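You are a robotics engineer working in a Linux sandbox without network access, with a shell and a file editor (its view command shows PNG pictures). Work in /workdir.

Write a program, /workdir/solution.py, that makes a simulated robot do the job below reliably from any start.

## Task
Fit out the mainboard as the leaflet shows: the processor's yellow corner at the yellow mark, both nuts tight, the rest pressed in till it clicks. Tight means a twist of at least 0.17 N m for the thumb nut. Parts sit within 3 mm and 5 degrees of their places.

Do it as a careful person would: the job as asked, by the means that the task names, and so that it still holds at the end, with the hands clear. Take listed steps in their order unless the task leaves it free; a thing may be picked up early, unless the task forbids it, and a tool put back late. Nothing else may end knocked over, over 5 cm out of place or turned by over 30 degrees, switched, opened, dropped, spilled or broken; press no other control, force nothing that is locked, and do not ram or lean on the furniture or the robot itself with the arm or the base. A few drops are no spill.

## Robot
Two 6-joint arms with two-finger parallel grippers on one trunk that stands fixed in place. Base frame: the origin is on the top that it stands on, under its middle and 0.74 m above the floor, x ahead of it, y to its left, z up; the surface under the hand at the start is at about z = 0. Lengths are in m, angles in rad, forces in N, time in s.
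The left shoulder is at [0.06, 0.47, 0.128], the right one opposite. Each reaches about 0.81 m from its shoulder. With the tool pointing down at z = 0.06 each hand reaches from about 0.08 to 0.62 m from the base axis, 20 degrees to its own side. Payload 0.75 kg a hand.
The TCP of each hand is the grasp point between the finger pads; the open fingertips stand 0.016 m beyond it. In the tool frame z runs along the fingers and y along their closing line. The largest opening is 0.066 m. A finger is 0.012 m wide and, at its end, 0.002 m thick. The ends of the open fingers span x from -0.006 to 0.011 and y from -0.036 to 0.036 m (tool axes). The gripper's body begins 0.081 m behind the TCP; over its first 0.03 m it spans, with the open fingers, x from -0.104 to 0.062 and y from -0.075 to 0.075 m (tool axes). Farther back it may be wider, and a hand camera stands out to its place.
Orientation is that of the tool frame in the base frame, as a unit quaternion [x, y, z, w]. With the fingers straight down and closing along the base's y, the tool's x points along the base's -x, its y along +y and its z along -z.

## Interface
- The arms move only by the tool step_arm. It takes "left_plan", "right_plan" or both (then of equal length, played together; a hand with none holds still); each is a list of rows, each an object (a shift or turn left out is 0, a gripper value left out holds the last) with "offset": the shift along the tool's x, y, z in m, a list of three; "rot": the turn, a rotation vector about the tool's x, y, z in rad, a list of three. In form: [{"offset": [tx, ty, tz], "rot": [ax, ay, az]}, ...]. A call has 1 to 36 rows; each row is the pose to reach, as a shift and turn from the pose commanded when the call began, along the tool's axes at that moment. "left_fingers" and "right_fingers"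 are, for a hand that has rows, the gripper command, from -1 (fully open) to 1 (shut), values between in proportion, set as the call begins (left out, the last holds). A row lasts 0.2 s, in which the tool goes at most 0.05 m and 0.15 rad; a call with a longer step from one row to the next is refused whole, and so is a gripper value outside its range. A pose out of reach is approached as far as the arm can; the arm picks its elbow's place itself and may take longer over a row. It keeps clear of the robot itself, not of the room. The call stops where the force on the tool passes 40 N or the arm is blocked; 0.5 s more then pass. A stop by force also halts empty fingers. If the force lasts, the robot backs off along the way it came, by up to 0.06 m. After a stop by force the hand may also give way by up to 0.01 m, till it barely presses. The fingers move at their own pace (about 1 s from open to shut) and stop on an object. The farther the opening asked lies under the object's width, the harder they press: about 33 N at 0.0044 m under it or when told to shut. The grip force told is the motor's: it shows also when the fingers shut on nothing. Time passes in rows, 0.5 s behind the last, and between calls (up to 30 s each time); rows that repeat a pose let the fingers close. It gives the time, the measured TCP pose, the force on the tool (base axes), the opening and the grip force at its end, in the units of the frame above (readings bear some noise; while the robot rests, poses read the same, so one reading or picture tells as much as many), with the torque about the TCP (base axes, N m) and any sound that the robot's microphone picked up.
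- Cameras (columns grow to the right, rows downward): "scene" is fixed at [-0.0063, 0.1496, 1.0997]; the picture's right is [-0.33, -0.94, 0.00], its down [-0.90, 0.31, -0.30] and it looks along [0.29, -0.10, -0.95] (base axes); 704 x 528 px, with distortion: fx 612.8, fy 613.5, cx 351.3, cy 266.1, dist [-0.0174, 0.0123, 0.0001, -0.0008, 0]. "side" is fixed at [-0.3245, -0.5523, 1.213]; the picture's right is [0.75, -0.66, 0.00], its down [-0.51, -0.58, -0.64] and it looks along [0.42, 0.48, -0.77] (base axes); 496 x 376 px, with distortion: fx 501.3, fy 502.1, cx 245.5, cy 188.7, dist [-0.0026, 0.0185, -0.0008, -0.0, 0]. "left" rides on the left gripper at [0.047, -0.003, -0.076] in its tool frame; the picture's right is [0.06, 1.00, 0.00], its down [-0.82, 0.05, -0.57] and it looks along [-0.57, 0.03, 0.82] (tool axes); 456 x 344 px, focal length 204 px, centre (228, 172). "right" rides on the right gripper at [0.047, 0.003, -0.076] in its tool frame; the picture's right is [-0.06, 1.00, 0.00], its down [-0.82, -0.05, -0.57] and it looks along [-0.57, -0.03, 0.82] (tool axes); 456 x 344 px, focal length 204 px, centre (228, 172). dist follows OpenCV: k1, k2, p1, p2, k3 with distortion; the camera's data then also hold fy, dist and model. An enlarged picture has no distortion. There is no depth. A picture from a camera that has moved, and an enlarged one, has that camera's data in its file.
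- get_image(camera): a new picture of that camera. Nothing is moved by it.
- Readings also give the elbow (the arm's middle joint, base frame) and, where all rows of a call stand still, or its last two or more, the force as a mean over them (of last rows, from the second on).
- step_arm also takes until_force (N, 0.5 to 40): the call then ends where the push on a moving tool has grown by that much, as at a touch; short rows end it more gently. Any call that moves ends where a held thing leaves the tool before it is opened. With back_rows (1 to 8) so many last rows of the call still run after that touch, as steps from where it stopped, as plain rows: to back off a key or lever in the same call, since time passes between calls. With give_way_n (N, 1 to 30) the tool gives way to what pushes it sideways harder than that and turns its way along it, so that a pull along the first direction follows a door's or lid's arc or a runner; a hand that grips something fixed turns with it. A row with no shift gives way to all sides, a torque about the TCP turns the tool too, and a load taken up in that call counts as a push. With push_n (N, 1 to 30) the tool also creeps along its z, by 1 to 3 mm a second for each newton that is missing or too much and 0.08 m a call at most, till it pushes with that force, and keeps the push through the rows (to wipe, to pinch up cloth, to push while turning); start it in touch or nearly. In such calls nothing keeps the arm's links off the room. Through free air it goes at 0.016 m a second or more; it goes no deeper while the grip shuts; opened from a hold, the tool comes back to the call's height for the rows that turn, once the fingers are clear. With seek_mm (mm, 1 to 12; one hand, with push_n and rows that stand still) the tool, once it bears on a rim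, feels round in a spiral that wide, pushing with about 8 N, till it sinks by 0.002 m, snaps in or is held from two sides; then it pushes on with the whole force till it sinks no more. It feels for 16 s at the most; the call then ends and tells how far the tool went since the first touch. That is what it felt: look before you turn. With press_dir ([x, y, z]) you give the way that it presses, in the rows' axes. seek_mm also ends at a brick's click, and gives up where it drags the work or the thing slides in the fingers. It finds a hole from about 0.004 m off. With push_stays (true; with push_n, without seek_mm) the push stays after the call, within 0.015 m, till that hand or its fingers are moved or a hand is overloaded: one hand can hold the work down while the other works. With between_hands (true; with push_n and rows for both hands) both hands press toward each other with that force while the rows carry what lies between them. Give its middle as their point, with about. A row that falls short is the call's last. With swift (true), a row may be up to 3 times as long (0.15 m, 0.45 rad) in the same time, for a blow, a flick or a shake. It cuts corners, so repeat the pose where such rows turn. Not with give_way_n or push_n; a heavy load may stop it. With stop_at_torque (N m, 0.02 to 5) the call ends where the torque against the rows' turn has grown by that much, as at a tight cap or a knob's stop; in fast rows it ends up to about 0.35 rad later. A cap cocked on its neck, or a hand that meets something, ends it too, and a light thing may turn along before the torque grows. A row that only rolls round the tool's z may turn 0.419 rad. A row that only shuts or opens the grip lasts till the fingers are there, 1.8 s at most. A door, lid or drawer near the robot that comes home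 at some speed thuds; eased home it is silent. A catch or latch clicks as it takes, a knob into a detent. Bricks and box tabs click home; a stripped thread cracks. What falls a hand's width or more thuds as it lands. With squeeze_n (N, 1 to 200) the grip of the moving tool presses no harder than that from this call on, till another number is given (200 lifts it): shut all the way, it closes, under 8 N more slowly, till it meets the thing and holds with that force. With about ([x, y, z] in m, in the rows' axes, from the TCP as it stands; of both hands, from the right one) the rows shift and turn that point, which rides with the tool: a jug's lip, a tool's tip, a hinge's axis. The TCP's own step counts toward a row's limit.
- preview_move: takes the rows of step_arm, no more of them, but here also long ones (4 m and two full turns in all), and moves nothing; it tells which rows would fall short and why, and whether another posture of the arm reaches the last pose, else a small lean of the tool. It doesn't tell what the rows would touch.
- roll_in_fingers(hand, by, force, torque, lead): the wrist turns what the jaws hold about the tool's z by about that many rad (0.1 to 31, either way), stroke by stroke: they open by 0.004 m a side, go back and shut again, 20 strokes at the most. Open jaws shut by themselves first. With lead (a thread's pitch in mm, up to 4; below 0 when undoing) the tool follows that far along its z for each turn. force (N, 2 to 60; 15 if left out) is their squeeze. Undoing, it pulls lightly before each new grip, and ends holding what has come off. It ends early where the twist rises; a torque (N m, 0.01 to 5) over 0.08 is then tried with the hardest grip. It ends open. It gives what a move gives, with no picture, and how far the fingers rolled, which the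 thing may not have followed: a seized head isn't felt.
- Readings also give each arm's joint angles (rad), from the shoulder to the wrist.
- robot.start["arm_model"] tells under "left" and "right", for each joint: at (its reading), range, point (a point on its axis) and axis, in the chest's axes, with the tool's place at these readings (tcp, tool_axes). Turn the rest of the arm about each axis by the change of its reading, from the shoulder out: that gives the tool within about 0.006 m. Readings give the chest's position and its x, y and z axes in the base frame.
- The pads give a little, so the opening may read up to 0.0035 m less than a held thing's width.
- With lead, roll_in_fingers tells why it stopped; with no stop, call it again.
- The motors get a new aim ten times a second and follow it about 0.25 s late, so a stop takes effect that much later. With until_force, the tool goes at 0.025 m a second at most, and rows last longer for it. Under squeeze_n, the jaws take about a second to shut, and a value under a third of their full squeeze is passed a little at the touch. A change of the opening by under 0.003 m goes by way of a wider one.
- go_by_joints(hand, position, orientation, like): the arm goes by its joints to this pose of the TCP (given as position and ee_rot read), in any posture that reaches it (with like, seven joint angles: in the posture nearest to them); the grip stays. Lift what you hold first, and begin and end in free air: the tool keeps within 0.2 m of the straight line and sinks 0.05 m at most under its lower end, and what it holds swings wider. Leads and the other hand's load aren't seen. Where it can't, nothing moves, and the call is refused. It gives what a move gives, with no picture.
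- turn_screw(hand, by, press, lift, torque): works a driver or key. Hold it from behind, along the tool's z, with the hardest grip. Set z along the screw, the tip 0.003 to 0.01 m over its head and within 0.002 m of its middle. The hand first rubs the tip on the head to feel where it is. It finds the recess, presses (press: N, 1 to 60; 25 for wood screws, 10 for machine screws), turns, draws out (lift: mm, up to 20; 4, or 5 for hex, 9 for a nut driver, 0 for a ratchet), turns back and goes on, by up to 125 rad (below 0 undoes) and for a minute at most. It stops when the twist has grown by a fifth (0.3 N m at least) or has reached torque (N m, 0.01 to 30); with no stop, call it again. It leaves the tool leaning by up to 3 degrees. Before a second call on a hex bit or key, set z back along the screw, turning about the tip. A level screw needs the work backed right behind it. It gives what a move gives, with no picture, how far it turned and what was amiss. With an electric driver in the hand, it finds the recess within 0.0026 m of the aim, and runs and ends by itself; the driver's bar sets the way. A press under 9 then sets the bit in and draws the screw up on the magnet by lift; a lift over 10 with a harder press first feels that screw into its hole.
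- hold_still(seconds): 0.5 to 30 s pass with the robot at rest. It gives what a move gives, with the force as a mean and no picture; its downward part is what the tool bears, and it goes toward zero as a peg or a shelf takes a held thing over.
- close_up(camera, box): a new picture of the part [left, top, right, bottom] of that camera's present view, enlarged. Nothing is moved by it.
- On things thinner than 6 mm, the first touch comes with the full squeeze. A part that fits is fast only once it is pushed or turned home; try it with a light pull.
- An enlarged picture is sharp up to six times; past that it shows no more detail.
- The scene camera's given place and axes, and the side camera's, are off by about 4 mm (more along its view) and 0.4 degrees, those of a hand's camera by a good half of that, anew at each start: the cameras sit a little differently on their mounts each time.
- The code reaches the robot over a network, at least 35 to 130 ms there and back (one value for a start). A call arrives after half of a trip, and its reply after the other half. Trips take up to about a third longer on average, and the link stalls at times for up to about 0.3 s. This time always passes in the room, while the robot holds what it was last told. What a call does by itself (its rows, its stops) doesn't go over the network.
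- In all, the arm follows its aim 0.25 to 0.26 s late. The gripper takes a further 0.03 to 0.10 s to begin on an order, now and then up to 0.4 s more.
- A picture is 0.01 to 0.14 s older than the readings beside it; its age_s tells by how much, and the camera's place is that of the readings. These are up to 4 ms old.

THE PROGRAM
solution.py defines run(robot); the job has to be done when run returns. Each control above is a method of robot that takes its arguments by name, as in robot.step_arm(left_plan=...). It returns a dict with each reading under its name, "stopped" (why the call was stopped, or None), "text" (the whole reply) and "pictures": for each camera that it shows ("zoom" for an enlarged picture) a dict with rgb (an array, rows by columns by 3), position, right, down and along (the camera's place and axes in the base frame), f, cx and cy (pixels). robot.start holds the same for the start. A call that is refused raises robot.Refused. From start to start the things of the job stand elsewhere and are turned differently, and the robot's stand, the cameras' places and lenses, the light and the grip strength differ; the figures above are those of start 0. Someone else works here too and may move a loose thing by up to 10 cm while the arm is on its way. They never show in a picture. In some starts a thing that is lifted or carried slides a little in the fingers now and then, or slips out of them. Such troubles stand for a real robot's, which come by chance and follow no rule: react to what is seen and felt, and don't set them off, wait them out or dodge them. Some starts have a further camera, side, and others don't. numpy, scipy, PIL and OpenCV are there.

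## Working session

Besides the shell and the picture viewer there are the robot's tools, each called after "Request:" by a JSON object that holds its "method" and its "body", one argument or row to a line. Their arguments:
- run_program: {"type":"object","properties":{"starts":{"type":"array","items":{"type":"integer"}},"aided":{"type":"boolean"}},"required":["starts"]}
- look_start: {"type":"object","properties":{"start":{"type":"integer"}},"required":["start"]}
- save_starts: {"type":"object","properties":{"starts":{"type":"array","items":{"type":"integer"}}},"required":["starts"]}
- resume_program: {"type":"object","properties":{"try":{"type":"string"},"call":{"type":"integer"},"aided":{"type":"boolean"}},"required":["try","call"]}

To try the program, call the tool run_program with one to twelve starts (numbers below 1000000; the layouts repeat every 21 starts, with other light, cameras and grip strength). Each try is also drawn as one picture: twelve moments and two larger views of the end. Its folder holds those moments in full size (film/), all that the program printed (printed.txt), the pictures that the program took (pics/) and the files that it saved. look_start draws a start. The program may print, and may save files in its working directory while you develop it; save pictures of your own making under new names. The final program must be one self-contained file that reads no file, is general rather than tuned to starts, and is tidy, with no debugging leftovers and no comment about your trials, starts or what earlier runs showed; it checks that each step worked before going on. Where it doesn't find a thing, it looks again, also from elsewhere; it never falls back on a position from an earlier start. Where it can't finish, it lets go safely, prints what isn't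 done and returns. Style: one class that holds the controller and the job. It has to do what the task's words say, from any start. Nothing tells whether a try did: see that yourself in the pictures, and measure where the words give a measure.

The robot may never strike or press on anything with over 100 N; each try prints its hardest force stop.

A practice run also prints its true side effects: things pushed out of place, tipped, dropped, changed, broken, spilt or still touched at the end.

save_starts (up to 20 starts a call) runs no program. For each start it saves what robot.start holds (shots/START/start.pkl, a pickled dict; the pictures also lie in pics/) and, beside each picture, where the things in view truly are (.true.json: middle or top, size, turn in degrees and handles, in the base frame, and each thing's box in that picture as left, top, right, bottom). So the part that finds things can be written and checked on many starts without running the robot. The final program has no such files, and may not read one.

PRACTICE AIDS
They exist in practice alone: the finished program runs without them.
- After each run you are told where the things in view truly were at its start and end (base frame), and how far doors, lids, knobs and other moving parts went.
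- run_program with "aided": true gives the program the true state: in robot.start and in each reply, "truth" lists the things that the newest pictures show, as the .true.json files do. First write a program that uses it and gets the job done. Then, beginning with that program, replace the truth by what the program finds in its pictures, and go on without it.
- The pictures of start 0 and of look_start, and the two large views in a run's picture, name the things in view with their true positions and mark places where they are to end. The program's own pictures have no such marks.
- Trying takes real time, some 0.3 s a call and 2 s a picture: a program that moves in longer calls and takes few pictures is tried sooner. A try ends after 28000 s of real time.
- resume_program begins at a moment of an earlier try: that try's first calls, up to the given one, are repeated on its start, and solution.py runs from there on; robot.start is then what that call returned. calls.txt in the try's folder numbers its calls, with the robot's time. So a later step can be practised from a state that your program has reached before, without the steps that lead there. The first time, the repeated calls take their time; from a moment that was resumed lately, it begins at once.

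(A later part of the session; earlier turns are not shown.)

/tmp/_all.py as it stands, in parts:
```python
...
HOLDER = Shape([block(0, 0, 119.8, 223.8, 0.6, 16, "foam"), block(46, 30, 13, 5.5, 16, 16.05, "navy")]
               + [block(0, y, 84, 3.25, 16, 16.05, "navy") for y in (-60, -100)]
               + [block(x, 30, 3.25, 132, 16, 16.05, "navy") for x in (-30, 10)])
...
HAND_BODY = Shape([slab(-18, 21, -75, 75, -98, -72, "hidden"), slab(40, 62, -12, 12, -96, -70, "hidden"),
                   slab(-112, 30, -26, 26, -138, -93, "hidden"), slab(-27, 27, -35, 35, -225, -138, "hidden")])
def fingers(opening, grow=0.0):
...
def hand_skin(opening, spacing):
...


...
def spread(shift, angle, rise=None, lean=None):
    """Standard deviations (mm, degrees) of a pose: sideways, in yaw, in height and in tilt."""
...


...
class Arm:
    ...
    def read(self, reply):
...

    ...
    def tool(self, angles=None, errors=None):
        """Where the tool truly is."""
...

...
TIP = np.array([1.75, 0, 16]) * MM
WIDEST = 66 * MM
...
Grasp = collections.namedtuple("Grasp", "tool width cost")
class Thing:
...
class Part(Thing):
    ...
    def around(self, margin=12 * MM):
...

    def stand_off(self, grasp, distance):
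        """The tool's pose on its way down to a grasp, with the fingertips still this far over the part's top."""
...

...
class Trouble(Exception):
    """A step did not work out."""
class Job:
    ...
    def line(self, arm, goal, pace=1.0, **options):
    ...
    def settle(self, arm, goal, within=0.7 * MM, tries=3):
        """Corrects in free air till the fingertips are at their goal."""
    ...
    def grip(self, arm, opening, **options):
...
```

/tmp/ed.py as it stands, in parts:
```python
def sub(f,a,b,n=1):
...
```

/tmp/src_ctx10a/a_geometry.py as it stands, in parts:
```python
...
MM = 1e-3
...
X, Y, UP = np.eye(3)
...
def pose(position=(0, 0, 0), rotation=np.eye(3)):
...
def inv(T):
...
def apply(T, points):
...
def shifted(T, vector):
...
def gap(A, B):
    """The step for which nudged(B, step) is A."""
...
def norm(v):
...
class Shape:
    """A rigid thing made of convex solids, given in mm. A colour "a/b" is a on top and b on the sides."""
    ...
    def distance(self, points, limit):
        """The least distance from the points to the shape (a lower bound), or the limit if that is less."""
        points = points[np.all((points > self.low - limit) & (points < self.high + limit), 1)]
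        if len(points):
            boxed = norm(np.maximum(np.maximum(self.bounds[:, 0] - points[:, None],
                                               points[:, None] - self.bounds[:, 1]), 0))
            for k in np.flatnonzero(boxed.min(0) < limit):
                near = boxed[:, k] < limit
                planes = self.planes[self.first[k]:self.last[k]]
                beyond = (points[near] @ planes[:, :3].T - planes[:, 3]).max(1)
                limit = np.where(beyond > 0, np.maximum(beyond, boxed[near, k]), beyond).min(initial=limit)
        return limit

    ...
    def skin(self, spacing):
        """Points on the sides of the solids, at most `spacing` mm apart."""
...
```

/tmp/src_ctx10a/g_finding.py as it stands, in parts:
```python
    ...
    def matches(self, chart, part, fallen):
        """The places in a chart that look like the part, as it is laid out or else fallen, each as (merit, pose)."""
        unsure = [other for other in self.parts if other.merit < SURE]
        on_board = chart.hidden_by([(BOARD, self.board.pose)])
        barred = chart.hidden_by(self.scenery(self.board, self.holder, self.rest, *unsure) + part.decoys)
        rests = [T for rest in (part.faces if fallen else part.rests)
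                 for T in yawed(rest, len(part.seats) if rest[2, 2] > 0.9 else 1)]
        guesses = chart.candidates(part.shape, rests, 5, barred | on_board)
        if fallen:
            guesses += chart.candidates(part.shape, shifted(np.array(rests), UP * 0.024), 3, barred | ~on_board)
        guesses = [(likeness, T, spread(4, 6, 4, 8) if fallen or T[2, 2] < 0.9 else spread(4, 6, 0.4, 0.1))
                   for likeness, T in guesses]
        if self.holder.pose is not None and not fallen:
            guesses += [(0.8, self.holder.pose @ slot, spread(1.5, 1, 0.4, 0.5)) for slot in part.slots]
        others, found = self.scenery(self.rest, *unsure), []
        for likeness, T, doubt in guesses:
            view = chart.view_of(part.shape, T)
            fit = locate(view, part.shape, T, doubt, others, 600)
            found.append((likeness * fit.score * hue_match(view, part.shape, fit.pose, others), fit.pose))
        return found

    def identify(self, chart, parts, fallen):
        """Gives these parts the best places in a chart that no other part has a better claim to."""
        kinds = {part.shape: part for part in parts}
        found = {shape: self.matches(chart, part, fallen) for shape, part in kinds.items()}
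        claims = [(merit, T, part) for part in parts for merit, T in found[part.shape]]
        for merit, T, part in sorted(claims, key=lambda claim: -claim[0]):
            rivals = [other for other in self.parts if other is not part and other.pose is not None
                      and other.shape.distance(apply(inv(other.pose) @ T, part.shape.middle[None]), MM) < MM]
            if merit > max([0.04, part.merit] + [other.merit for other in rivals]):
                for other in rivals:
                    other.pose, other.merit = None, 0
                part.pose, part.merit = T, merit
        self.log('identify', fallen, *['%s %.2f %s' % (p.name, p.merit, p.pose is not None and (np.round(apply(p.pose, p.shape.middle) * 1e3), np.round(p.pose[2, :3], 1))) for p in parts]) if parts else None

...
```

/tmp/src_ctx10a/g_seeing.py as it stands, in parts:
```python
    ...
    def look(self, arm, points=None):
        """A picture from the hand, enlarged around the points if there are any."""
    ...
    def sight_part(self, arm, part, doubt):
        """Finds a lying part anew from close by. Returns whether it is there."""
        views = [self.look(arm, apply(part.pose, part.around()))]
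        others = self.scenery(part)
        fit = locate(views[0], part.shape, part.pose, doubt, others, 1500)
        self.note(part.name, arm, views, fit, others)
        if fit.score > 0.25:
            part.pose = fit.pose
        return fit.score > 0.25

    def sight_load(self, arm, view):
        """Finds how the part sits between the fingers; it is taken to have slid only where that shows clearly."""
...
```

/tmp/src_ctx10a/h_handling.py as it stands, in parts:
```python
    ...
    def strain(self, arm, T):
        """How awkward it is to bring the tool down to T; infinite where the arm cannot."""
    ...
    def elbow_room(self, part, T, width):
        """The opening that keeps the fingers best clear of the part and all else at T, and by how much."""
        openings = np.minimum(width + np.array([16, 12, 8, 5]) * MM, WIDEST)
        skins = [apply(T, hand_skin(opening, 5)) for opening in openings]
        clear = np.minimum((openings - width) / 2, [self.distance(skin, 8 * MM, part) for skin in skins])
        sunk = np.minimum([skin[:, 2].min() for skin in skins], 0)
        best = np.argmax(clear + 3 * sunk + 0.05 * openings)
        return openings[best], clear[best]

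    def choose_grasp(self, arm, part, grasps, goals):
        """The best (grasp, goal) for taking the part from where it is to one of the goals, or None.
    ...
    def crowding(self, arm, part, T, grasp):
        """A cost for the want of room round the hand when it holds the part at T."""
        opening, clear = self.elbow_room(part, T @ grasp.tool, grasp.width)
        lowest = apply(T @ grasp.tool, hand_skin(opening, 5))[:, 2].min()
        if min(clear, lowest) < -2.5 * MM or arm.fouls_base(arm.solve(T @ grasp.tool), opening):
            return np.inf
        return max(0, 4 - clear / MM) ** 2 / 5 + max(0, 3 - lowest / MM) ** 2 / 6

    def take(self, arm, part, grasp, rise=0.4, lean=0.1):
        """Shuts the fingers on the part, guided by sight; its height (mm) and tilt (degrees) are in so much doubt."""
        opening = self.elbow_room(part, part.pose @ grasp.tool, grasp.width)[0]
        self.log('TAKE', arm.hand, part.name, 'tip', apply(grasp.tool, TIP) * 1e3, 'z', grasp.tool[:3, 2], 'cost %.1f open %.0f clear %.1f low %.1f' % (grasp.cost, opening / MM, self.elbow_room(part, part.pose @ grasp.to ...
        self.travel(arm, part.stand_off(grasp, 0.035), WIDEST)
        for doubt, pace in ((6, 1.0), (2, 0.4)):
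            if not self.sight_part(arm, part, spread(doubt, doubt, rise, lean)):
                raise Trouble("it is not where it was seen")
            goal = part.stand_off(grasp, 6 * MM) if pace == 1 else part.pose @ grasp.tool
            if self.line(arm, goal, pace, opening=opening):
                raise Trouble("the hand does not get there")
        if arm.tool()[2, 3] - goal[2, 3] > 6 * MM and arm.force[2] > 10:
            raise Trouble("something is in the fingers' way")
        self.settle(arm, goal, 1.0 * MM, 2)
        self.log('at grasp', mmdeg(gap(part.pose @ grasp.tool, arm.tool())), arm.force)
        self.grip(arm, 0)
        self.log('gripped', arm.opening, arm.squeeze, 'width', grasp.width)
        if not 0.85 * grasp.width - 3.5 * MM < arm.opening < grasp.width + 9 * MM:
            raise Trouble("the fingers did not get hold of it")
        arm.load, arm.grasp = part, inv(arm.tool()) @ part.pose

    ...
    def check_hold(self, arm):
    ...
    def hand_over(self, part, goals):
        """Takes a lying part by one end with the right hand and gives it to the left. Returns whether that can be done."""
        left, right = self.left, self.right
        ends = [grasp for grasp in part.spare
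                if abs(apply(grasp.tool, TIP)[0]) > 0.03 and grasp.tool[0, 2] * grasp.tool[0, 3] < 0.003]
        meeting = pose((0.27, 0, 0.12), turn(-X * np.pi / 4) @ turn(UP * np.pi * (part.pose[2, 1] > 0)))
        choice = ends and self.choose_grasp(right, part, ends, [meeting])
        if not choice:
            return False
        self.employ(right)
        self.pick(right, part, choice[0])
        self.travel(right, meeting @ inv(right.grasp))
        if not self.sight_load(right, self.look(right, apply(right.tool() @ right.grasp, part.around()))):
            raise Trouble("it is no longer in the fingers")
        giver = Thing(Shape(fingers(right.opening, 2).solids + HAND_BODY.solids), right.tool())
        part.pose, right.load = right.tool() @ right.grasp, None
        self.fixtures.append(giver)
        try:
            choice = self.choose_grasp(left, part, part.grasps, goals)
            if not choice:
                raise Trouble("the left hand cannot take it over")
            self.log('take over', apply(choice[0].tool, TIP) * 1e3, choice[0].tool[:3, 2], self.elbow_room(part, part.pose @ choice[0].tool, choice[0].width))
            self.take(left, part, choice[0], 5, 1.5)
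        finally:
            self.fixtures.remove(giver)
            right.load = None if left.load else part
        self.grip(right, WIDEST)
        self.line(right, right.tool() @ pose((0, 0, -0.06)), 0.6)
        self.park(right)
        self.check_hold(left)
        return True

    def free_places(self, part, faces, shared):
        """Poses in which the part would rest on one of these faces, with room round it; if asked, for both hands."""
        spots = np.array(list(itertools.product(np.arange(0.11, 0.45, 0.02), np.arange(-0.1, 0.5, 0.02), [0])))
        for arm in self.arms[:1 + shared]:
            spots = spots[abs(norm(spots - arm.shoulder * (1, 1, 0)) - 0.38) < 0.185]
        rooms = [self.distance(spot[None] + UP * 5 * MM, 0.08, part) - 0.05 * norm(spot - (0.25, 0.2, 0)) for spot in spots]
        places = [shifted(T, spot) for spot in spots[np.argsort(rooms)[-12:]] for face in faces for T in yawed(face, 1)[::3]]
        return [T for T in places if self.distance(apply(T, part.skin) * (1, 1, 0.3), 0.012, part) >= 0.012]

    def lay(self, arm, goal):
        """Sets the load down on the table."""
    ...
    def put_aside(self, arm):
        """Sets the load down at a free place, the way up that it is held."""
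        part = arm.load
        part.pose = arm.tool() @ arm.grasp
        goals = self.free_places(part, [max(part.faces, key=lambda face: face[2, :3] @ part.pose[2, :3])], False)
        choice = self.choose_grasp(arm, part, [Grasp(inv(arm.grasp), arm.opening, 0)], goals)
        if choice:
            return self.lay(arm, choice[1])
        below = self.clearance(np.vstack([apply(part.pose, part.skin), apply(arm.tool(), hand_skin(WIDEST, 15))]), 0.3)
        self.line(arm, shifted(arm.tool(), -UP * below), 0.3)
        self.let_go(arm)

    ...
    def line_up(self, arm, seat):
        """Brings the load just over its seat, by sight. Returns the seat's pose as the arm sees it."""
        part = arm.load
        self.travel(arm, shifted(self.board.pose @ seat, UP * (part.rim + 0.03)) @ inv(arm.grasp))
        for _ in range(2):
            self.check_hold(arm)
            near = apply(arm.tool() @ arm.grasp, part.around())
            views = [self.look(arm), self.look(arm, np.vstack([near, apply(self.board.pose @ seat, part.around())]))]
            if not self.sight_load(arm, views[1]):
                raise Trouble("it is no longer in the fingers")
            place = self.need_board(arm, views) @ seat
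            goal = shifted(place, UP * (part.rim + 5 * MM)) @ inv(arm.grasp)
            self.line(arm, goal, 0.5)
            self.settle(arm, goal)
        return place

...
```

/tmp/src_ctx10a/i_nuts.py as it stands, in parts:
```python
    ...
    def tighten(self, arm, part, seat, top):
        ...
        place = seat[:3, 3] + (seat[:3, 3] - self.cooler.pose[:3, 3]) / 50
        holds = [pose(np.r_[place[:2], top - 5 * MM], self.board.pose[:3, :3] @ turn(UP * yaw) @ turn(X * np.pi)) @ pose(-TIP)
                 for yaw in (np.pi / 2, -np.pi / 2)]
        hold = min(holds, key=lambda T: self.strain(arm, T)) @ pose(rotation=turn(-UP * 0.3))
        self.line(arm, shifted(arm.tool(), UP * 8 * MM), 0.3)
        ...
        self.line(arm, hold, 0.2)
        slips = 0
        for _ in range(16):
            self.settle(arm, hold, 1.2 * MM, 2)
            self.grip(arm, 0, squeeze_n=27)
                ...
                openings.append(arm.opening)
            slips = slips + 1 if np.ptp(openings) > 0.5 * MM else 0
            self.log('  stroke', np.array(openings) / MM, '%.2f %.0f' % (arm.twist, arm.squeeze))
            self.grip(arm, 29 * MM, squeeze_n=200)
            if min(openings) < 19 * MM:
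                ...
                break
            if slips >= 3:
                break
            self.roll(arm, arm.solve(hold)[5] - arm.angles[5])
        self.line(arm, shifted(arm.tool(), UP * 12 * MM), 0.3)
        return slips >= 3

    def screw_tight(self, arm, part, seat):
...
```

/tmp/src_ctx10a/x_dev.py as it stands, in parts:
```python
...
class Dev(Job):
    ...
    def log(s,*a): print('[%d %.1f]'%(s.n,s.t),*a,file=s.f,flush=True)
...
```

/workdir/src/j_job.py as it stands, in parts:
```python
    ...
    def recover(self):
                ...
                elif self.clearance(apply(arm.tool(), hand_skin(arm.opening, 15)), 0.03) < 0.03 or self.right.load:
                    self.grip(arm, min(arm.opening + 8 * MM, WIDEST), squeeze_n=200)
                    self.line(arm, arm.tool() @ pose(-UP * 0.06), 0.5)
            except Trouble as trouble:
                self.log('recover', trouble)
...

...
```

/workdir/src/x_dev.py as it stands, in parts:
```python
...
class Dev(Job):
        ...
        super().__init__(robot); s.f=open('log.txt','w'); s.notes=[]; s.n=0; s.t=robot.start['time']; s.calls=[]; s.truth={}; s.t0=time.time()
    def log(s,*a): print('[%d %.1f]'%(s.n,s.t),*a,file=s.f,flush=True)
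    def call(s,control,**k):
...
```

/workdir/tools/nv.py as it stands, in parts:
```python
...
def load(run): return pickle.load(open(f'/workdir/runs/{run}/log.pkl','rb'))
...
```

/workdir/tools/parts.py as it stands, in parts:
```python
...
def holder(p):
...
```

```bash
cd /workdir && cat src/c_whole.py; sed -n 60,221p src/c_vision.py
```

```text
def hue_match(view, shape, T, others):
    """How well the picture has the shape's hues where the shape should show; each hue counts by the root of its area."""
    corners = np.clip(view.project(apply(T, shape.corners)), 0, view.size)
    pixels = np.stack(np.meshgrid(*np.linspace(corners.min(0), corners.max(0), 40).T), -1)
    _, colour, _, number = cast([(shape, T), *others, *view.blinds], view.pose[:3, 3], view.rays(pixels.reshape(-1, 2)))
    chroma, colour = tone(view.sample(pixels).reshape(-1, 3)[number == 0])[0], colour[number == 0]
    counts = np.bincount(colour, minlength=len(COLOURS))
    weight = (0.25 + np.minimum(norm(CHROMA) / 0.1, 1))[colour] / np.sqrt(counts[colour])
    return weight @ np.exp(-0.25 * chroma_misfit(chroma, colour)) / (weight.sum() + 1e-9)


class Chart:
    """The table as one camera shows it, drawn from above, with how well each cell suits each colour.

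    The first view is the camera's whole picture, and the others are enlarged parts of it.
    """

    AREA, LEVEL, CELL = np.array([(0.0, -0.3), (0.68, 0.6)]), 12 * MM, 2 * MM

    def __init__(self, views):
        self.views, self.eye = views, views[0].pose[:3, 3]
        points = self.grid(self.CELL / 2)
        pixels = views[0].project(points)
        whole, seen = views[0].sample(pixels), ~views[0].hidden(pixels)
        rgb, best = whole.copy(), np.zeros(seen.shape)
        for view in views[1:]:
            pixels = view.project(points)
            margin = np.minimum(pixels, view.size - pixels).min(-1)
            if (margin > best).any():
                tile = view.sample(pixels)[margin > best]
                rgb[margin > best] = tile * np.median((whole[margin > best] + 1) / (tile + 1))
                best = np.maximum(best, margin)
        pixels = rgb[seen][::5]
        rgb *= 200 / np.median(pixels[pixels.sum(1) > np.median(pixels.sum(1))], 0)
        chroma, bright = tone(rgb)
        busy = cv2.GaussianBlur(abs(bright - cv2.GaussianBlur(bright, None, 2)), None, 2)
        plain = np.exp(-0.5 * chroma_misfit(chroma, TABLE) - (busy / 0.05) ** 2) * (bright > np.log(90))
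        coarse = functools.partial(cv2.resize, dsize=None, fx=0.5, fy=0.5, interpolation=cv2.INTER_AREA)
        self.suits = [coarse(np.float32(np.exp(-0.5 * (chroma_misfit(chroma, c) + ((bright - BRIGHTNESS[c]) / STRAY[c]) ** 2))
                                        * (1 - plain) * seen)) for c in range(HIDDEN)]
        self.suits[FINS] *= coarse(np.minimum(busy / 0.15, 1))
        self.covered = coarse(np.float32((1 - plain) * seen))
        self.points = self.grid(self.CELL)
        strips = cv2.morphologyEx(np.uint8(self.covered > 0.5), cv2.MORPH_OPEN, np.ones((101, 1)))
        self.beyond = (cv2.dilate(strips, np.ones((21, 7))) > 0) & (self.points[..., 1] > 0.5)
        self.middle = self.points[coarse(np.float32(seen)) > 0].mean(0)

    @classmethod
    def grid(cls, step):
        axes = [np.arange(low + step / 2, high, step) for low, high in cls.AREA.T]
        return np.stack(np.meshgrid(*axes, cls.LEVEL, indexing="ij"), -1)[:, :, 0]

    def view_of(self, shape, T):
        """The enlarged view that shows a thing best."""
        corners = apply(T, shape.corners)
        return max(self.views[1:] or self.views,
                   key=lambda view: np.minimum(view.project(corners), view.size - view.project(corners)).min())

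    def hidden_by(self, things):
        """The cells that are out of sight or show one of these (shape, pose) pairs."""
        return self.views[0].hidden(self.views[0].project(self.points), things)

    def clutter(self, things):
        """For each cell, how far it is to the nearest thing on the table that is none of these (shape, pose) pairs."""
        known = cv2.dilate(np.uint8(self.hidden_by(things) | self.beyond), np.ones((9, 9)))
        rest = cv2.morphologyEx(np.uint8(self.covered > 0.5) & (1 - known), cv2.MORPH_OPEN, np.ones((4, 4)))
        return cv2.distanceTransform(1 - rest, cv2.DIST_L2, 5) * self.CELL

    def candidates(self, shape, poses, count, barred):
        """The places that look most like the shape in one of these poses about the origin, each as (likeness, pose)."""
        likeness = []
        for T in poses:
            T = shifted(T, self.middle * (1, 1, 0))
            corners = self.views[0].on_level(self.views[0].project(apply(T, shape.corners)), self.LEVEL)
            half = int(abs(corners - self.middle).max() / self.CELL) + 4
            cells = np.stack(np.meshgrid(*[np.arange(-half, half + 1)] * 2, 0, indexing="ij"), -1) * self.CELL
            _, colour, _, number = cast([(shape, T)], self.eye, cells.reshape(-1, 3) + self.middle - self.eye)
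            colour, inside = colour.reshape(cells.shape[:2]), number.reshape(cells.shape[:2]) == 0
            ring = (cv2.dilate(np.uint8(inside), np.ones((7, 7))) > cv2.dilate(np.uint8(inside), np.ones((3, 3))))
            areas = np.bincount(colour[inside], minlength=len(COLOURS))
            weight = areas ** 1.5 / (areas + 0.05 * areas.sum()) * (0.5 + np.minimum(norm(CHROMA) / 0.1, 1))
            likeness.append(sum(cv2.filter2D(self.suits[c], -1, weight[c] / weight.sum()
                                             * ((colour == c) / areas[c] - 0.6 * ring / ring.sum()))
                                for c in np.flatnonzero(weight > 0.03 * weight.sum())))
        best, which, found = np.where(barred | self.beyond, -1, np.max(likeness, 0)), np.argmax(likeness, 0), []
        for _ in range(count):
            cell = np.unravel_index(best.argmax(), best.shape)
            found.append((best[cell], shifted(poses[which[cell]], self.points[cell] * (1, 1, 0))))
            best[norm(self.points - self.points[cell]) < 0.35 * norm(shape.high - shape.low)] = -1
        return found

    def leaflets(self):
        """The poses of the leaflets that stand at the far side of the table."""
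        view = self.views[0]
        bright = cv2.GaussianBlur(view.rgb.min(2), None, 2)
        places = np.array([(-88 + 0.454 * w, u, 0.891 * w) for u, w in PRINTED + BLANK]) * MM
        feet = np.stack(np.meshgrid(np.arange(0.45, 0.8, 0.005), np.arange(-0.6, 0.5, 0.005), 0), -1).reshape(-1, 3)
        yaws, scores = np.arange(-20, 21, 2) * DEG, []
        for yaw in yaws:
            pixels = view.project(feet[:, None] + places @ turn(UP * yaw).T)
            at = np.float32(pixels - 0.5)
            values, inside = cv2.remap(bright, at[..., 0], at[..., 1], cv2.INTER_LINEAR), ~view.hidden(pixels)
            paper = np.sum(values * inside * (np.arange(len(places)) >= len(PRINTED)), 1, keepdims=True) \
                / (inside[:, len(PRINTED):].sum(1, keepdims=True) + 1e-9) + 1
            printed, blank = np.split(values / paper, [len(PRINTED)], 1)
            marks = np.c_[np.clip((0.9 - printed) / 0.3, -1, 1), np.clip(1 - abs(blank - 1) / 0.15, -1, 1)]
            scores.append(np.minimum(*(part.mean(1) for part in np.split(marks * inside, [len(PRINTED)], 1))))
        scores, found = np.array(scores), []
        while scores.max() > 0.42 and len(found) < 2:
            near = abs(feet[:, 1] - feet[scores.max(0).argmax(), 1])
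            weight = np.maximum(scores - scores.max() + 0.12, 0) * (near < 0.03)
            found.append(flat_pose(*weight.sum(0) @ feet / weight.sum(), weight.sum(1) @ yaws / weight.sum()))
            scores[:, near < 0.42] = 0
        return found
    def holds(self, pixels, margin=0):
        return np.all((pixels >= margin) & (pixels <= self.size - margin), -1)

    def hidden(self, pixels, things=()):
        """Which of the pixels lie outside the picture, or show the robot or one of these (shape, pose) pairs."""
        mask = np.zeros(self.size[::-1], np.uint8)
        for shape, T in [*things, *self.blinds]:
            for low, high, _, _ in shape.solids:
                corners = np.clip(self.project(apply(T, np.vstack([low, high]) * MM)), -30000, 30000)
                cv2.fillConvexPoly(mask, cv2.convexHull(corners.astype(np.int32)), 1)
        at = np.clip(pixels, 0, self.size - 1).astype(int)
        return (mask[at[..., 1], at[..., 0]] > 0) | ~self.holds(pixels)

    def sample(self, pixels):
        at = (pixels - 0.5).astype(np.float32)
        return cv2.remap(self.rgb, at[..., 0], at[..., 1], cv2.INTER_LINEAR, borderMode=cv2.BORDER_REPLICATE)


class Outline:
    """Points on the edges of a thing that a view should show, with the colours on both sides."""

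    def __init__(self, view, shape, T, others=(), spacing=5.0):
        eye = view.pose[:3, 3]
        facing = shape.planes[:, :3] @ apply(inv(T), eye) > shape.planes[:, 3]
        front = facing[shape.edges[:, 2]].astype(int) + facing[shape.edges[:, 3]]
        edges = shape.edges[(front == 1) | ((front == 2) & (shape.edges[:, 4] == 0))]
        ends = apply(T, shape.corners)[edges[:, :2]]
        depth = np.maximum(apply(inv(view.pose), ends)[..., 2].min(1), 0.03)
        length = np.minimum(norm(np.diff(view.project(ends), axis=1)[:, 0]),
                            view.f * norm(ends[:, 1] - ends[:, 0]) / depth)
        count = np.floor(length / spacing + np.arange(len(edges)) * 0.618 % 1).astype(int)
        edge = np.repeat(np.arange(len(edges)), count)
        share = (np.arange(len(edge)) - np.repeat(np.cumsum(count) - count, count) + 0.5) / count[edge]
        along = (ends[:, 1] - ends[:, 0])[edge]
        points = ends[edge, 0] + along * share[:, None]
        pixels = view.project(points)
        keep = view.holds(pixels, 4)
        edge, share, along, points, pixels = (a[keep] for a in (edge, share, along, points, pixels))
        tangent = view.project(points + along * 1e-3) - pixels
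        across = tangent[:, ::-1] * (1, -1) / (norm(tangent)[:, None] + 1e-12)
        rays = np.vstack([points - eye, view.rays(pixels - 1.3 * across), view.rays(pixels + 1.3 * across)])
        far, colour, normal, _ = (a.reshape(3, len(points), *a.shape[1:])
                                  for a in cast([(shape, T), *others, *view.blinds], eye, rays))
        crease = colour[1] == colour[2]
        keep = ((far[0] > 1 - 0.3 * MM / norm(points - eye)) & (colour[1:] != HIDDEN).all(0)
                & ~(crease & (np.sum(normal[1] * normal[2], 1) > 0.7)))
        a, b = (shape.planes[edges[edge[keep], k], :3] @ T[:3, :3].T for k in (2, 3))
        self.view, self.outward = view, (a + b) / (1 + np.sum(a * b, 1, keepdims=True))
        self.ends, self.share = edges[edge[keep], :2], share[keep]
        self.points, self.pixels, self.across = points[keep], pixels[keep], across[keep]
        self.sides = colour[1:, keep]
        contrast = (norm(CHROMA[self.sides[0]] - CHROMA[self.sides[1]]) / 0.1
                    + abs(BRIGHTNESS[self.sides[0]] - BRIGHTNESS[self.sides[1]]))
        self.weight = np.clip(contrast, 0.25, 1)

    def search(self, reach, most=4):
        """The best colour steps across each point: their offsets in pixels and how well they suit."""
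        steps = np.arange(-reach - 3, reach + 4)
        line = self.pixels[:, None] + steps[:, None] * self.across[:, None]
        tangent = self.across[:, None, ::-1] * (1, -1)
        rgb = sum(self.view.sample(line + k * tangent) for k in (-2, -1, 0, 1, 2)) / 5
        slope = norm(rgb[:, 2:] - rgb[:, :-2])
        before, here, after = slope[:, 1:-3], slope[:, 2:-2], slope[:, 3:-1]
        chroma, bright = tone(rgb)
        a, b = self.sides[:, :, None]
        hue = (np.exp(-0.5 * chroma_misfit(chroma[:, 1:-5], a)) + 0.1) * \
              (np.exp(-0.5 * chroma_misfit(chroma[:, 5:-1], b)) + 0.1) / 1.21
        step = bright[:, 5:-1] - bright[:, 1:-5] - BRIGHTNESS[b] + BRIGHTNESS[a]
        shade = np.exp(-0.5 * step ** 2 / (STRAY[a] ** 2 + STRAY[b] ** 2))
        faint = 8 + 0.12 * rgb[:, 3:-3].mean(2)
        merit = hue * shade * here ** 2 / (here ** 2 + faint ** 2) * ((here > before) & (here >= after))
        offset = steps[3:-3] + 0.5 * (before - after) / np.minimum(before - 2 * here + after, -1e-6)
        best = np.argsort(-merit, 1)[:, :most]
        merit = np.take_along_axis(merit, best, 1)
        return np.where(merit > 0, np.take_along_axis(offset, best, 1), 0), merit

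    def slopes(self):
        """Pixels across the edge for each metre that a point moves."""
        local = apply(inv(self.view.pose), self.points)
        inner = np.c_[self.across, -np.sum(self.across * local[:, :2], 1) / local[:, 2]]
        return (self.view.f / local[:, 2:] * inner) @ self.view.pose[:3, :3].T


class Fit:
    """The pose of a thing that best explains its edges in some views, near a guess.

    spread holds, as columns, the steps of one standard deviation that the guess may be off by.
    Two more unknowns let all solids be a little larger or smaller, and bright areas bleed into dark ones.
    score is the share of the expected edges that were found; covariance tells what is left unsure.
    """

    SWELL, BLEED = 0.2 * MM, 0.3

    def __init__(self, views, shape, guess, spread, others=(), tries=400):
        self.pose, self.score, self.count, self.covariance = guess, 0.0, 0, spread @ spread.T
        random = np.random.RandomState(0)
        spread = np.c_[spread, np.zeros((6, 2))]
        self.state = state = np.zeros(spread.shape[1])
        for stage in range(4):
            wide = stage < 2 and tries > 0
            slopes, offsets, merits, weights = [], [], [], []
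            for view in views:
                outline = Outline(view, shape, self.pose, others, 8.0 if wide else 4.0)
                if not len(outline.points):
                    continue
                across = outline.slopes()
                slope = np.c_[across, np.cross(outline.points - self.pose[:3, 3], across)] @ spread
                slope[:, -2] = self.SWELL * np.sum(across * outline.outward, 1)
                slope[:, -1] = self.BLEED * np.clip(np.subtract(*BRIGHTNESS[outline.sides]), -1, 1)
                reach = int(np.clip(2.5 * np.percentile(norm(slope), 80) / (1 + 2 * stage), 5, 45)) if wide else 4
                offset, merit = outline.search(reach, 6 if wide else 2)
                slopes.append(slope), offsets.append(offset), merits.append(merit), weights.append(outline.weight)
            if sum(map(len, slopes)) < 8:
                self.score = 0.0
                return
            self.slope, self.offset, self.merit, self.weight = map(np.concatenate, (slopes, offsets, merits, weights))
            self.offset += (self.slope[:, :-2] @ state[:-2])[:, None]
            self.trust = min(0.35, 60 / self.weight.sum())
            starts, blurs = state[None], (1.2, 0.8, 0.6, 0.6)
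            if wide:
                blur = float(np.clip(np.percentile(norm(self.slope), 80) / (3 + 6 * stage), 1.5, 6))
                starts = state + np.vstack([0 * state, random.randn(tries, len(state)) / (1 + 2 * stage)])
                starts = starts[np.r_[0, np.argsort(-self.likelihood(starts, blur))[:14]]]
                blurs = np.geomspace(blur, 1.0, 8)
            for blur in blurs:
                starts, firmness = self.improve(starts, blur)
            best = np.argmax(self.likelihood(starts, blur))
            state = starts[best]
            self.pose = nudged(guess, spread @ state)
        self.covariance = spread @ np.linalg.inv(firmness[best]) @ spread.T
        self.count = self.weight.sum()
        self.score = np.minimum(2 * self.pulls(state[None], 0.9)[1].max(2)[0], 1) @ self.weight / self.count
        self.state = state

    def pulls(self, states, blur):
        miss = self.offset - (states @ self.slope.T)[:, :, None]
        return miss, self.merit * np.exp(-0.5 * (miss / blur) ** 2)

    def likelihood(self, states, blur):
        found = np.log(0.08 + self.pulls(states, blur)[1].sum(2)) @ self.weight
        return self.trust * found - 0.5 * np.sum(states ** 2, 1)

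    def improve(self, states, blur):
        miss, pull = self.pulls(states, blur)
        pull = pull / (0.08 + pull.sum(2, keepdims=True)) * (self.weight * self.trust / blur ** 2)[:, None]
        firmness = np.eye(states.shape[1]) + (self.slope.T * pull.sum(2)[:, None]) @ self.slope
        force = np.sum(pull * miss, 2) @ self.slope - states
        return states + np.linalg.solve(firmness, force[..., None])[..., 0], firmness


def spread(shift, angle, rise=None, lean=None):
    """Standard deviations (mm, degrees) of a pose: sideways, in yaw, in height and in tilt."""
    rise, lean = shift if rise is None else rise, angle if lean is None else lean
    return np.diag([shift * MM, shift * MM, rise * MM, lean * DEG, lean * DEG, angle * DEG])


def locate(view, shape, guess, doubt, others, tries):
    """A fit in one view that puts little trust in how large the thing looks."""
    slack = np.r_[0.5 * MM / (shape.high - shape.low).max() * (apply(guess, shape.middle) - view.pose[:3, 3]), 0, 0, 0]
    fit = Fit([view], shape, guess, np.c_[doubt, slack], others, tries)
    fit.pose = nudged(fit.pose, -slack * fit.state[doubt.shape[1]])
    return fit
```

```bash
cd /workdir && cat > /tmp/e2.py <<'EOF'
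exec(open('/tmp/ed.py').read())
sub('a_geometry.py','''        """The least distance from the points to the shape (a lower bound), or the limit if that is less."""
        points = points[np.all((points > self.low - limit) & (points < self.high + limit), 1)]
''','''        """The least distance from the points to the shape (below zero inside it), or the limit if that is less."""
        reach = max(limit, 1e-9)
        points = points[np.all((points > self.low - reach) & (points < self.high + reach), 1)]
''')
sub('a_geometry.py','''            for k in np.flatnonzero(boxed.min(0) < limit):
                near = boxed[:, k] < limit
''','''            for k in np.flatnonzero(boxed.min(0) < reach):
                near = boxed[:, k] < reach
''')
sub('h_handling.py','''        clear = np.minimum((openings - width) / 2, [self.distance(skin, 8 * MM, part) for skin in skins])
        sunk = np.minimum([skin[:, 2].min() for skin in skins], 0)
        best = np.argmax(clear + 3 * sunk + 0.05 * openings)
        return openings[best], clear[best]
''','''        gaps = np.array([(openings - width) / 2, [self.distance(skin, 8 * MM, part) for skin in skins],
                         [3 * skin[:, 2].min() + 4 * MM for skin in skins]])
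        best = np.exp(-gaps / (1.5 * MM)).sum(0).argmin()
        return openings[best], gaps[:2, best].min()
''')
sub('h_handling.py','''        lowest = apply(T @ grasp.tool, hand_skin(opening, 5))[:, 2].min()
        if min(clear, lowest) < -2.5 * MM or''','''        clear = self.distance(apply(T @ grasp.tool, hand_skin(grasp.width, 5)), clear, part)
        lowest = apply(T @ grasp.tool, hand_skin(opening, 5))[:, 2].min()
        if min(clear, lowest) < -2.5 * MM or''')
sub('h_handling.py','''max(0, 4 - clear / MM) ** 2 / 5 +''','''max(0, 4.5 - clear / MM) ** 2 / 4 +''')
sub('h_handling.py','''        for doubt, pace in ((6, 1.0), (2, 0.4)):
            if not self.sight_part(arm, part, spread(doubt, doubt, rise, lean)):
                raise Trouble("it is not where it was seen")
            goal = part.stand_off(grasp, 6 * MM) if pace == 1 else part.pose @ grasp.tool
            if self.line(arm, goal, pace, opening=opening):
                raise Trouble("the hand does not get there")
        if arm.tool()[2, 3] - goal[2, 3] > 6 * MM and arm.force[2] > 10:
            raise Trouble("something is in the fingers' way")
''','''        self.sight_part(arm, part, spread(6, 6, rise, lean))
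        self.line(arm, part.stand_off(grasp, 6 * MM), opening=opening)
        self.sight_part(arm, part, spread(2, 2, rise, lean))
        self.settle(arm, part.stand_off(grasp, 6 * MM), max((opening - grasp.width) / 5, MM))
        goal = part.pose @ grasp.tool
        if self.line(arm, goal, 0.4) or norm(gap(goal, arm.tool())[:3]) > 7 * MM and norm(arm.force) > 10:
            raise Trouble("something is in the fingers' way")
''')
sub('g_seeing.py','''        """Finds a lying part anew from close by. Returns whether it is there."""''','''        """Finds a lying part anew from close by."""''')
sub('g_seeing.py','''        if fit.score > 0.25:
            part.pose = fit.pose
        return fit.score > 0.25

    def sight_load''','''        if fit.score < 0.25:
            part.pose, part.merit = None, 0
            raise Trouble("it is not where it was seen")
        part.pose = fit.pose

    def sight_load''')
sub('h_handling.py','''        ends = [grasp for grasp in part.spare
                if abs(apply(grasp.tool, TIP)[0]) > 0.03 and grasp.tool[0, 2] * grasp.tool[0, 3] < 0.003]
''','''        ends = [grasp._replace(cost=grasp.cost + 1.2 * (abs(grasp.tool[0, 2]) < 0.05)) for grasp in part.spare
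                if abs(apply(grasp.tool, TIP)[0]) > 0.03 and grasp.tool[0, 2] * grasp.tool[0, 3] < 0.003]
''')
s=open('src/h_handling.py').read()
a=s.index("        if not self.sight_load(right, self.look(right"); b=s.index("        self.grip(right, WIDEST)\n")
s=s[:a]+'''        for last in (False, False, True):
            try:
                self.take_over(part, goals)
                break
            except Trouble as trouble:
                self.log('take over failed', trouble)
                if last:
                    raise
                self.withdraw(left)
'''+s[b:]
s=s.replace('''    def free_places(''','''    def take_over(self, part, goals):
        """Shuts the left hand on the part that the right hand holds out."""
        left, right = self.left, self.right
        self.check_hold(right)
        self.sight_load(right, self.look(right, apply(right.tool() @ right.grasp, part.around())))
        giver = Thing(Shape(fingers(right.opening, 2).solids + HAND_BODY.solids), right.tool())
        part.pose, right.load = right.tool() @ right.grasp, None
        self.fixtures.append(giver)
        try:
            choice = self.choose_grasp(left, part, part.grasps, goals)
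            if not choice:
                raise Trouble("the left hand cannot take it over")
            self.take(left, part, choice[0], 5, 1.5)
        finally:
            self.fixtures.remove(giver)
            right.load = None if left.load else part

    def withdraw(self, arm):
        """Opens the empty fingers a little and draws them back."""
        self.grip(arm, min(max(arm.opening, 10 * MM) + 8 * MM, WIDEST), squeeze_n=200)
        self.line(arm, arm.tool() @ pose(-UP * 0.06), 0.5)

    def free_places(''')
s=s.replace('''            if not self.sight_load(arm, views[1]):
                raise Trouble("it is no longer in the fingers")
''','''            self.sight_load(arm, views[1])
''')
s=s.replace('''        """Sets the load down at a free place, the way up that it is held."""
        part = arm.load
        part.pose = arm.tool() @ arm.grasp
        goals = self.free_places(part, [max(part.faces, key=lambda face: face[2, :3] @ part.pose[2, :3])], False)
        choice = self.choose_grasp(arm, part, [Grasp(inv(arm.grasp), arm.opening, 0)], goals)
        if choice:
            return self.lay(arm, choice[1])
''','''        """Sets the load down at a free place, on the face that leaves the hand most nearly upright."""
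        part = arm.load
        part.pose = arm.tool() @ arm.grasp
        for face in sorted(part.faces, key=lambda face: (face @ inv(arm.grasp))[2, 2])[:2]:
            goals = self.free_places(part, [face], False)
            goals = [T for T in goals if self.strain(arm, T @ inv(arm.grasp)) < np.inf]
            costs = [self.strain(arm, T @ inv(arm.grasp))
                     + self.crowding(arm, part, T, Grasp(inv(arm.grasp), arm.opening, 0)) for T in goals]
            if min(costs, default=np.inf) < np.inf:
                return self.lay(arm, goals[np.argmin(costs)])
''')
open('src/h_handling.py','w').write(s)
sub('g_seeing.py','''        if fit.score > 0.25:
            arm.grasp, arm.jolted = inv(tool) @ fit.pose, False
        return fit.score > 0.25
''','''        if fit.score < 0.25:
            raise Trouble("it is not seen between the fingers")
        arm.grasp, arm.jolted = inv(tool) @ fit.pose, False
''')
sub('j_job.py','''                    self.grip(arm, min(arm.opening + 8 * MM, WIDEST), squeeze_n=200)
                    self.line(arm, arm.tool() @ pose(-UP * 0.06), 0.5)
''','''                    self.withdraw(arm)
''')
sub('g_finding.py','''        guesses = [(likeness, T, spread(4, 6, 4, 8) if fallen or T[2, 2] < 0.9 else spread(4, 6, 0.4, 0.1))
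''','''        guesses = [(likeness, self.perched(part, T), spread(4, 6, 4, 8) if fallen or T[2, 2] < 0.9 else spread(4, 6, 0.4, 0.1))
''')
sub('g_finding.py','''    def identify(''','''    def perched(self, part, T):
        """A part's pose on the table, raised onto the holder where that is under its middle."""
        if self.holder.pose is None:
            return T
        over = np.all(abs(apply(inv(self.holder.pose) @ T, part.shape.middle)[:2]) < HOLDER.high[:2])
        return shifted(T, UP * HOLDER.high[2] * over)

    def identify(''')
sub('i_nuts.py','''        slips = 0
        for _ in range(16):''','''        slips, pried = 0, False
        for _ in range(16):''')
sub('i_nuts.py','''            slips = slips + 1 if np.ptp(openings) > 0.5 * MM else 0
''','''            slips = slips + 1 if np.ptp(openings) > 0.5 * MM else 0
            pried = slips and (pried or max(openings - np.minimum.accumulate(openings)) > 0.3 * MM)
''')
sub('i_nuts.py','''            if slips >= 3:
                break''','''            if slips >= 4 - pried:
                break''')
sub('i_nuts.py','''        return slips >= 3
''','''        return slips >= 4 - pried
''')
sub('x_dev.py',"def log(s,*a): print('[%d %.1f]'%(s.n,s.t),*a,file=s.f,flush=True)","def log(s,*a): print('[%d %.1f]'%(s.n,s.t),*a,*(['real %.0f'%(time.time()-s.t0)] if a[0]=='=====' else []),file=s.f,flush=True)")
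EOF
python3 /tmp/e2.py; python3 tools/build.py src/x_dev.py; OMP_NUM_THREADS=1 python3 /tmp/o1.py 038_start0 | head -8; (bash /tmp/sum.sh 0 1 2 3 4 5 6 7 8 9 > /tmp/m1.txt 2>&1 &) ; bash /tmp/sum.sh 10 11 12 13 14 15 16 17 18 19 > /tmp/m2.txt 2>&1; sleep 20; cat /tmp/m1.txt /tmp/m2.txt | grep -v '^$'
```

```text
1882 lines
3.5 6.6 36 [ 37.  -76.   31.7] [ 0.    0.67 -0.74] [0.   0.74 0.67] 2.8 1.3
2.2 5.0 36 [ 37.  -76.   31.7] [ 0.    0.67 -0.74] [ 0.   -0.74 -0.67] 2.8 1.6
2.1 4.8 36 [ 37.  -76.   31.7] [ 0.    0.59 -0.81] [0.   0.81 0.59] 2.4 1.2
2.1 0.0 44 [ 28.  -69.   31.7] [ 0.  0. -1.] [1. 0. 0.] 0.5 1.1
1.7 -0.4 44 [ 28.  -69.   31.7] [ 0.1   0.   -0.99] [-0.99  0.   -0.1 ] 0.8 0.4
0.7 2.3 33 [ 37.  -76.   31.7] [ 0.    0.5  -0.87] [0.   0.87 0.5 ] 2.1 1.1
0.6 2.5 33 [ 37.  -69.   31.7] [ 0.    0.67 -0.74] [0.   0.74 0.67] 2.4 1.3
0.6 -2.4 44 [ 28.  -69.   31.7] [ 0.1   0.   -0.99] [0.99 0.   0.1 ] 0.8 1.1
The mainboard is fitted out.;mock 0 sim 604 s, cpu 18 s;
The mainboard is fitted out.;mock 1 sim 602 s, cpu 20 s;
The mainboard is fitted out.;mock 2 sim 586 s, cpu 20 s;
The mainboard is fitted out.;mock 3 sim 619 s, cpu 22 s;
The mainboard is fitted out.;mock 4 sim 677 s, cpu 20 s;
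      1  TROUBLE it does not go in
The mainboard is fitted out.;mock 5 sim 611 s, cpu 15 s;
The mainboard is fitted out.;mock 6 sim 576 s, cpu 14 s;
The mainboard is fitted out.;mock 7 sim 622 s, cpu 16 s;
The mainboard is fitted out.;mock 8 sim 676 s, cpu 16 s;
      1  TROUBLE it does not go in
The mainboard is fitted out.;mock 9 sim 609 s, cpu 19 s;
The mainboard is fitted out.;mock 10 sim 620 s, cpu 17 s;
The mainboard is fitted out.;mock 11 sim 695 s, cpu 21 s;
      1  TROUBLE it does not go in
The mainboard is fitted out.;mock 12 sim 708 s, cpu 22 s;
      1  TROUBLE it does not go in
The mainboard is fitted out.;mock 13 sim 687 s, cpu 22 s;
      1  TROUBLE it does not go in
The mainboard is fitted out.;mock 14 sim 630 s, cpu 18 s;
The mainboard is fitted out.;mock 15 sim 747 s, cpu 21 s;
      1  TROUBLE it does not go in
The mainboard is fitted out.;mock 16 sim 564 s, cpu 14 s;
The mainboard is fitted out.;mock 17 sim 574 s, cpu 11 s;
The mainboard is fitted out.;mock 18 sim 588 s, cpu 16 s;
The mainboard is fitted out.;mock 19 sim 665 s, cpu 21 s;
      1  TROUBLE it does not go in
```

```bash
cd /workdir && for i in $(seq 0 19); do grep -h TAKE /tmp/mock$i/log.txt | awk -v i=$i '{c=$(NF-2); if (c<2.5 || $NF<0) print i, $0}' | sed 's/\[[0-9]* [0-9.]*\] TAKE//' | tr -s ' ' | cut -c1-130; done; for i in $(seq 0 19); do grep -h "TAKE left heat" /tmp/mock$i/log.txt | sed 's/.*tip//; s/cost.*//' | tr -d ' \n'; echo -n " "; done; echo; grep -B12 "does not go in" /tmp/mock4/log.txt | cut -c1-120 | head -16
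```

```text
0 left sound card tip [32. -5. 25.] z [-0.31 -0.95 0. ] cost 11.6 open 55 clear 0.9 low -2.5
4 right sound card tip [-32. -5. 25.] z [-0.1 -0.99 0. ] cost 6.7 open 55 clear 1.1 low 0.5
6 right sound card tip [-32. -5. 25.] z [ 0.41 -0.91 0. ] cost 6.8 open 66 clear 8.0 low -0.9
7 left sound card tip [ 0. -5. 25.] z [ 0. -1. 0.] cost 2.0 open 55 clear 2.2 low 5.4
8 right sound card tip [-32. -5. 25.] z [ 0.41 -0.91 0. ] cost 8.6 open 55 clear 2.5 low -1.4
10 left second nut tip [ 0. 0. 10.5] z [ 0.1 -0.18 -0.98] cost 3.7 open 29 clear 1.6 low 9.5
10 right network card tip [32. -1.6 25. ] z [ 0.1 -0.99 0. ] cost 10.6 open 55 clear 2.5 low -0.9
12 right network card tip [32. -5. 25.] z [-0.5 -0.87 0. ] cost 7.1 open 66 clear 7.8 low -1.4
19 right network card tip [32. -5. 25.] z [-0.5 -0.87 0. ] cost 7.3 open 66 clear 8.0 low -1.4
[9.0.11.5]z[0.0.-1.] [0.7.11.5]z[0.-0.67-0.74] [0.-7.11.5]z[0.0.67-0.74] [9.0.11.5]z[0.0.-1.] [0.-7.11.5]z[0.0.67-0.74] [-9.0.11.5]z[0.0.-1.] [0.-7.11.5]z[0.0.67-0.74] [0.-7.11.5]z[0.0.67-0.74] [9.0.11.5]z[0.0.-1.] [0.-7.11.5]z[0.0.67-0.74] [0.7.11.5]z[0.-0.67-0.74] [9.0.11.5]z[0.0.-1.] [-9.0.11.5]z[0.0.-1.] [0.-7.11.5]z[0.0.67-0.74] [-9.0.11.5]z[0.0.-1.] [-9.0.11.5]z[0.0.-1.] [0.-7.11.5]z[0.0.67-0.74] [9.0.11.5]z[0.0.-1.] [-9.0.11.5]z[0.0.-1.] [-9.0.11.5]z[0.0.-1.] 
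[459 611.4]   bear 5.0 [-2.69 -1.25  1.93 -0.34  0.99 -0.13] [0 0 0]
[460 613.8]   bear 11.0 [-12.27  -3.87  -7.89  -0.62   1.88  -0.12] [0 0 0]
[461 614.8] RETRY
[465 617.8] fit 143 held boot stick score 0.80 count 99
[465 617.8]   firm 0.80 loose 0.80 wild 0.80 [-0.  0.  0.  0. -0.  0.]
[465 617.8] fit 144 board score 0.80 count 99
[468 619.2] fit 145 held boot stick score 0.80 count 99
[468 619.2]   firm 0.80 loose 0.80 wild 0.80 [-0. -0. -0. -0. -0. -0.]
[468 619.2] fit 146 board score 0.80 count 99
[471 622.4] touch [ 0.14 -0.36  8.   -0.   -0.   -0.05] [0 0 0]
[472 624.6]   bear 5.0 [-5.61 -1.79  2.06 -0.31  0.98 -0.15] [0 0 0]
[473 625.6] RETRY
[474 627.2] TROUBLE it does not go in
```

```bash
cd /workdir && cat > /tmp/o2.py <<'EOF'
import sys,pickle; sys.path.insert(0,'/workdir')
from solution import *
for run in sys.argv[1:]:
    L=pickle.load(open(f'/workdir/runs/{run}/log.pkl','rb'))
    N=L['notes']; k=[i for i,n in enumerate(N) if n['what']=='held heat sink']
    if not k: continue
    B=N[k[1]+1]['pose']; T=inv(B)@N[k[1]]['tool']
    print(run,apply(T,TIP)*1e3,T[:3,0],T[:3,2],len(k))
EOF
python3 /tmp/o2.py 038_start{0,10,8,9} 037_start{0,2}; for r in 038_start{10,8,9} 037_start{0,2}; do awk '/===== heat sink 0/,/===== boot/' runs/$r/log.txt | grep -E "touch|bear|snap|thumbs|SEAT" | cut -c1-100 | head -7; echo; done
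```

```text
038_start0 [ 28.3  -69.31  38.19] [ 1.   -0.    0.05] [ 0.05  0.   -1.  ] 14
038_start10 [ 27.47 -68.83  37.78] [1. 0. 0.] [ 0.   -0.01 -1.  ] 2
038_start8 [ 28.32 -68.46  37.13] [ 1. -0.  0.] [ 0.  0. -1.] 2
038_start9 [ 28.11 -69.55  36.43] [-0.99 -0.01 -0.11] [ 0.11 -0.   -0.99] 2
037_start0 [ 37.08 -68.11  38.06] [-0.    1.    0.04] [ 0.01  0.04 -1.  ] 2
037_start2 [  10.08 -145.93   33.39] [-1.   -0.06  0.02] [-0.02 -0.   -1.  ] 4
[684 1103.3] touch [ 0.52  0.01  0.94 -0.08 -0.11  0.08] [ 0.2 -0.2  5.8]
[685 1105.5]   reply step_arm None | heard: snap
[685 1105.5]   bear 5.0 [ 0.13  0.1   0.18 -0.14  0.14 -0.09] [-2.6  3.8  9.6]
[692 1112.0] SEATED heat sink 0.58 [ 0.18  0.03  0.61 -0.05 -0.06  0.02]

[861 1369.6]   reply step_arm None | heard: snap
[861 1369.6] touch [ 0.44 -0.05  0.41 -0.19 -0.03 -0.08] [-0.5 -1.4  3.1]
[867 1375.5] SEATED heat sink 0.53 [ 0.19  0.01  0.56 -0.04 -0.26 -0.13]

[805 1418.5]   reply step_arm None | heard: snap
[805 1418.5] touch [-0.31  0.08  0.23 -0.03  0.06  0.09] [0.4 0.2 7.3]
[811 1424.8] SEATED heat sink 0.50 [-0.41 -0.03  0.65  0.09  0.16 -0.04]

[753 1329.1] touch [ 0.42 -0.1   1.53  0.15 -0.02  0.13] [-1.2 -0.2  8.5]
[754 1331.2]   reply step_arm None | heard: snap
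[754 1331.2]   bear 5 [-0.28 -0.2  -0.58  0.02 -0.02  0.12] [-1.9  1.5  4.9]
[761 1338.6] SEATED heat sink 0.29 [ 0.01 -0.57  0.31 -2.51 -0.07 -0.07]

[1003 1622.1] touch [-0.84 -0.33  2.07 -0.49  0.15 -0.34] [ 0.3 -1.5  5.3]
[1004 1624.3]   bear 5 [-0.78 -0.28  1.7   0.09 -0.1   0.03] [-1.8 -0.3 10.4]
[1005 1626.5]   bear 11 [-1.06 -0.17  1.6  -0.16  0.15 -0.2 ] [ 0.8 -4.1 14.9]
[1006 1628.7]   bear 17 [-1.09 -0.25  1.    0.02 -0.03  0.27] [-1.4  0.5 18.7]
[1013 1635.4] SEATED heat sink 0.30 [ 0.73 -0.14  1.7   0.05 -0.12 -0.47]
[1021 1645.8]   reply step_arm None | heard: snap
[1021 1645.8]   thumbs 5.5 [ 1.91  0.58  1.53 -0.18  0.27 -0.19] [-3.54  3.53  7.56]
```

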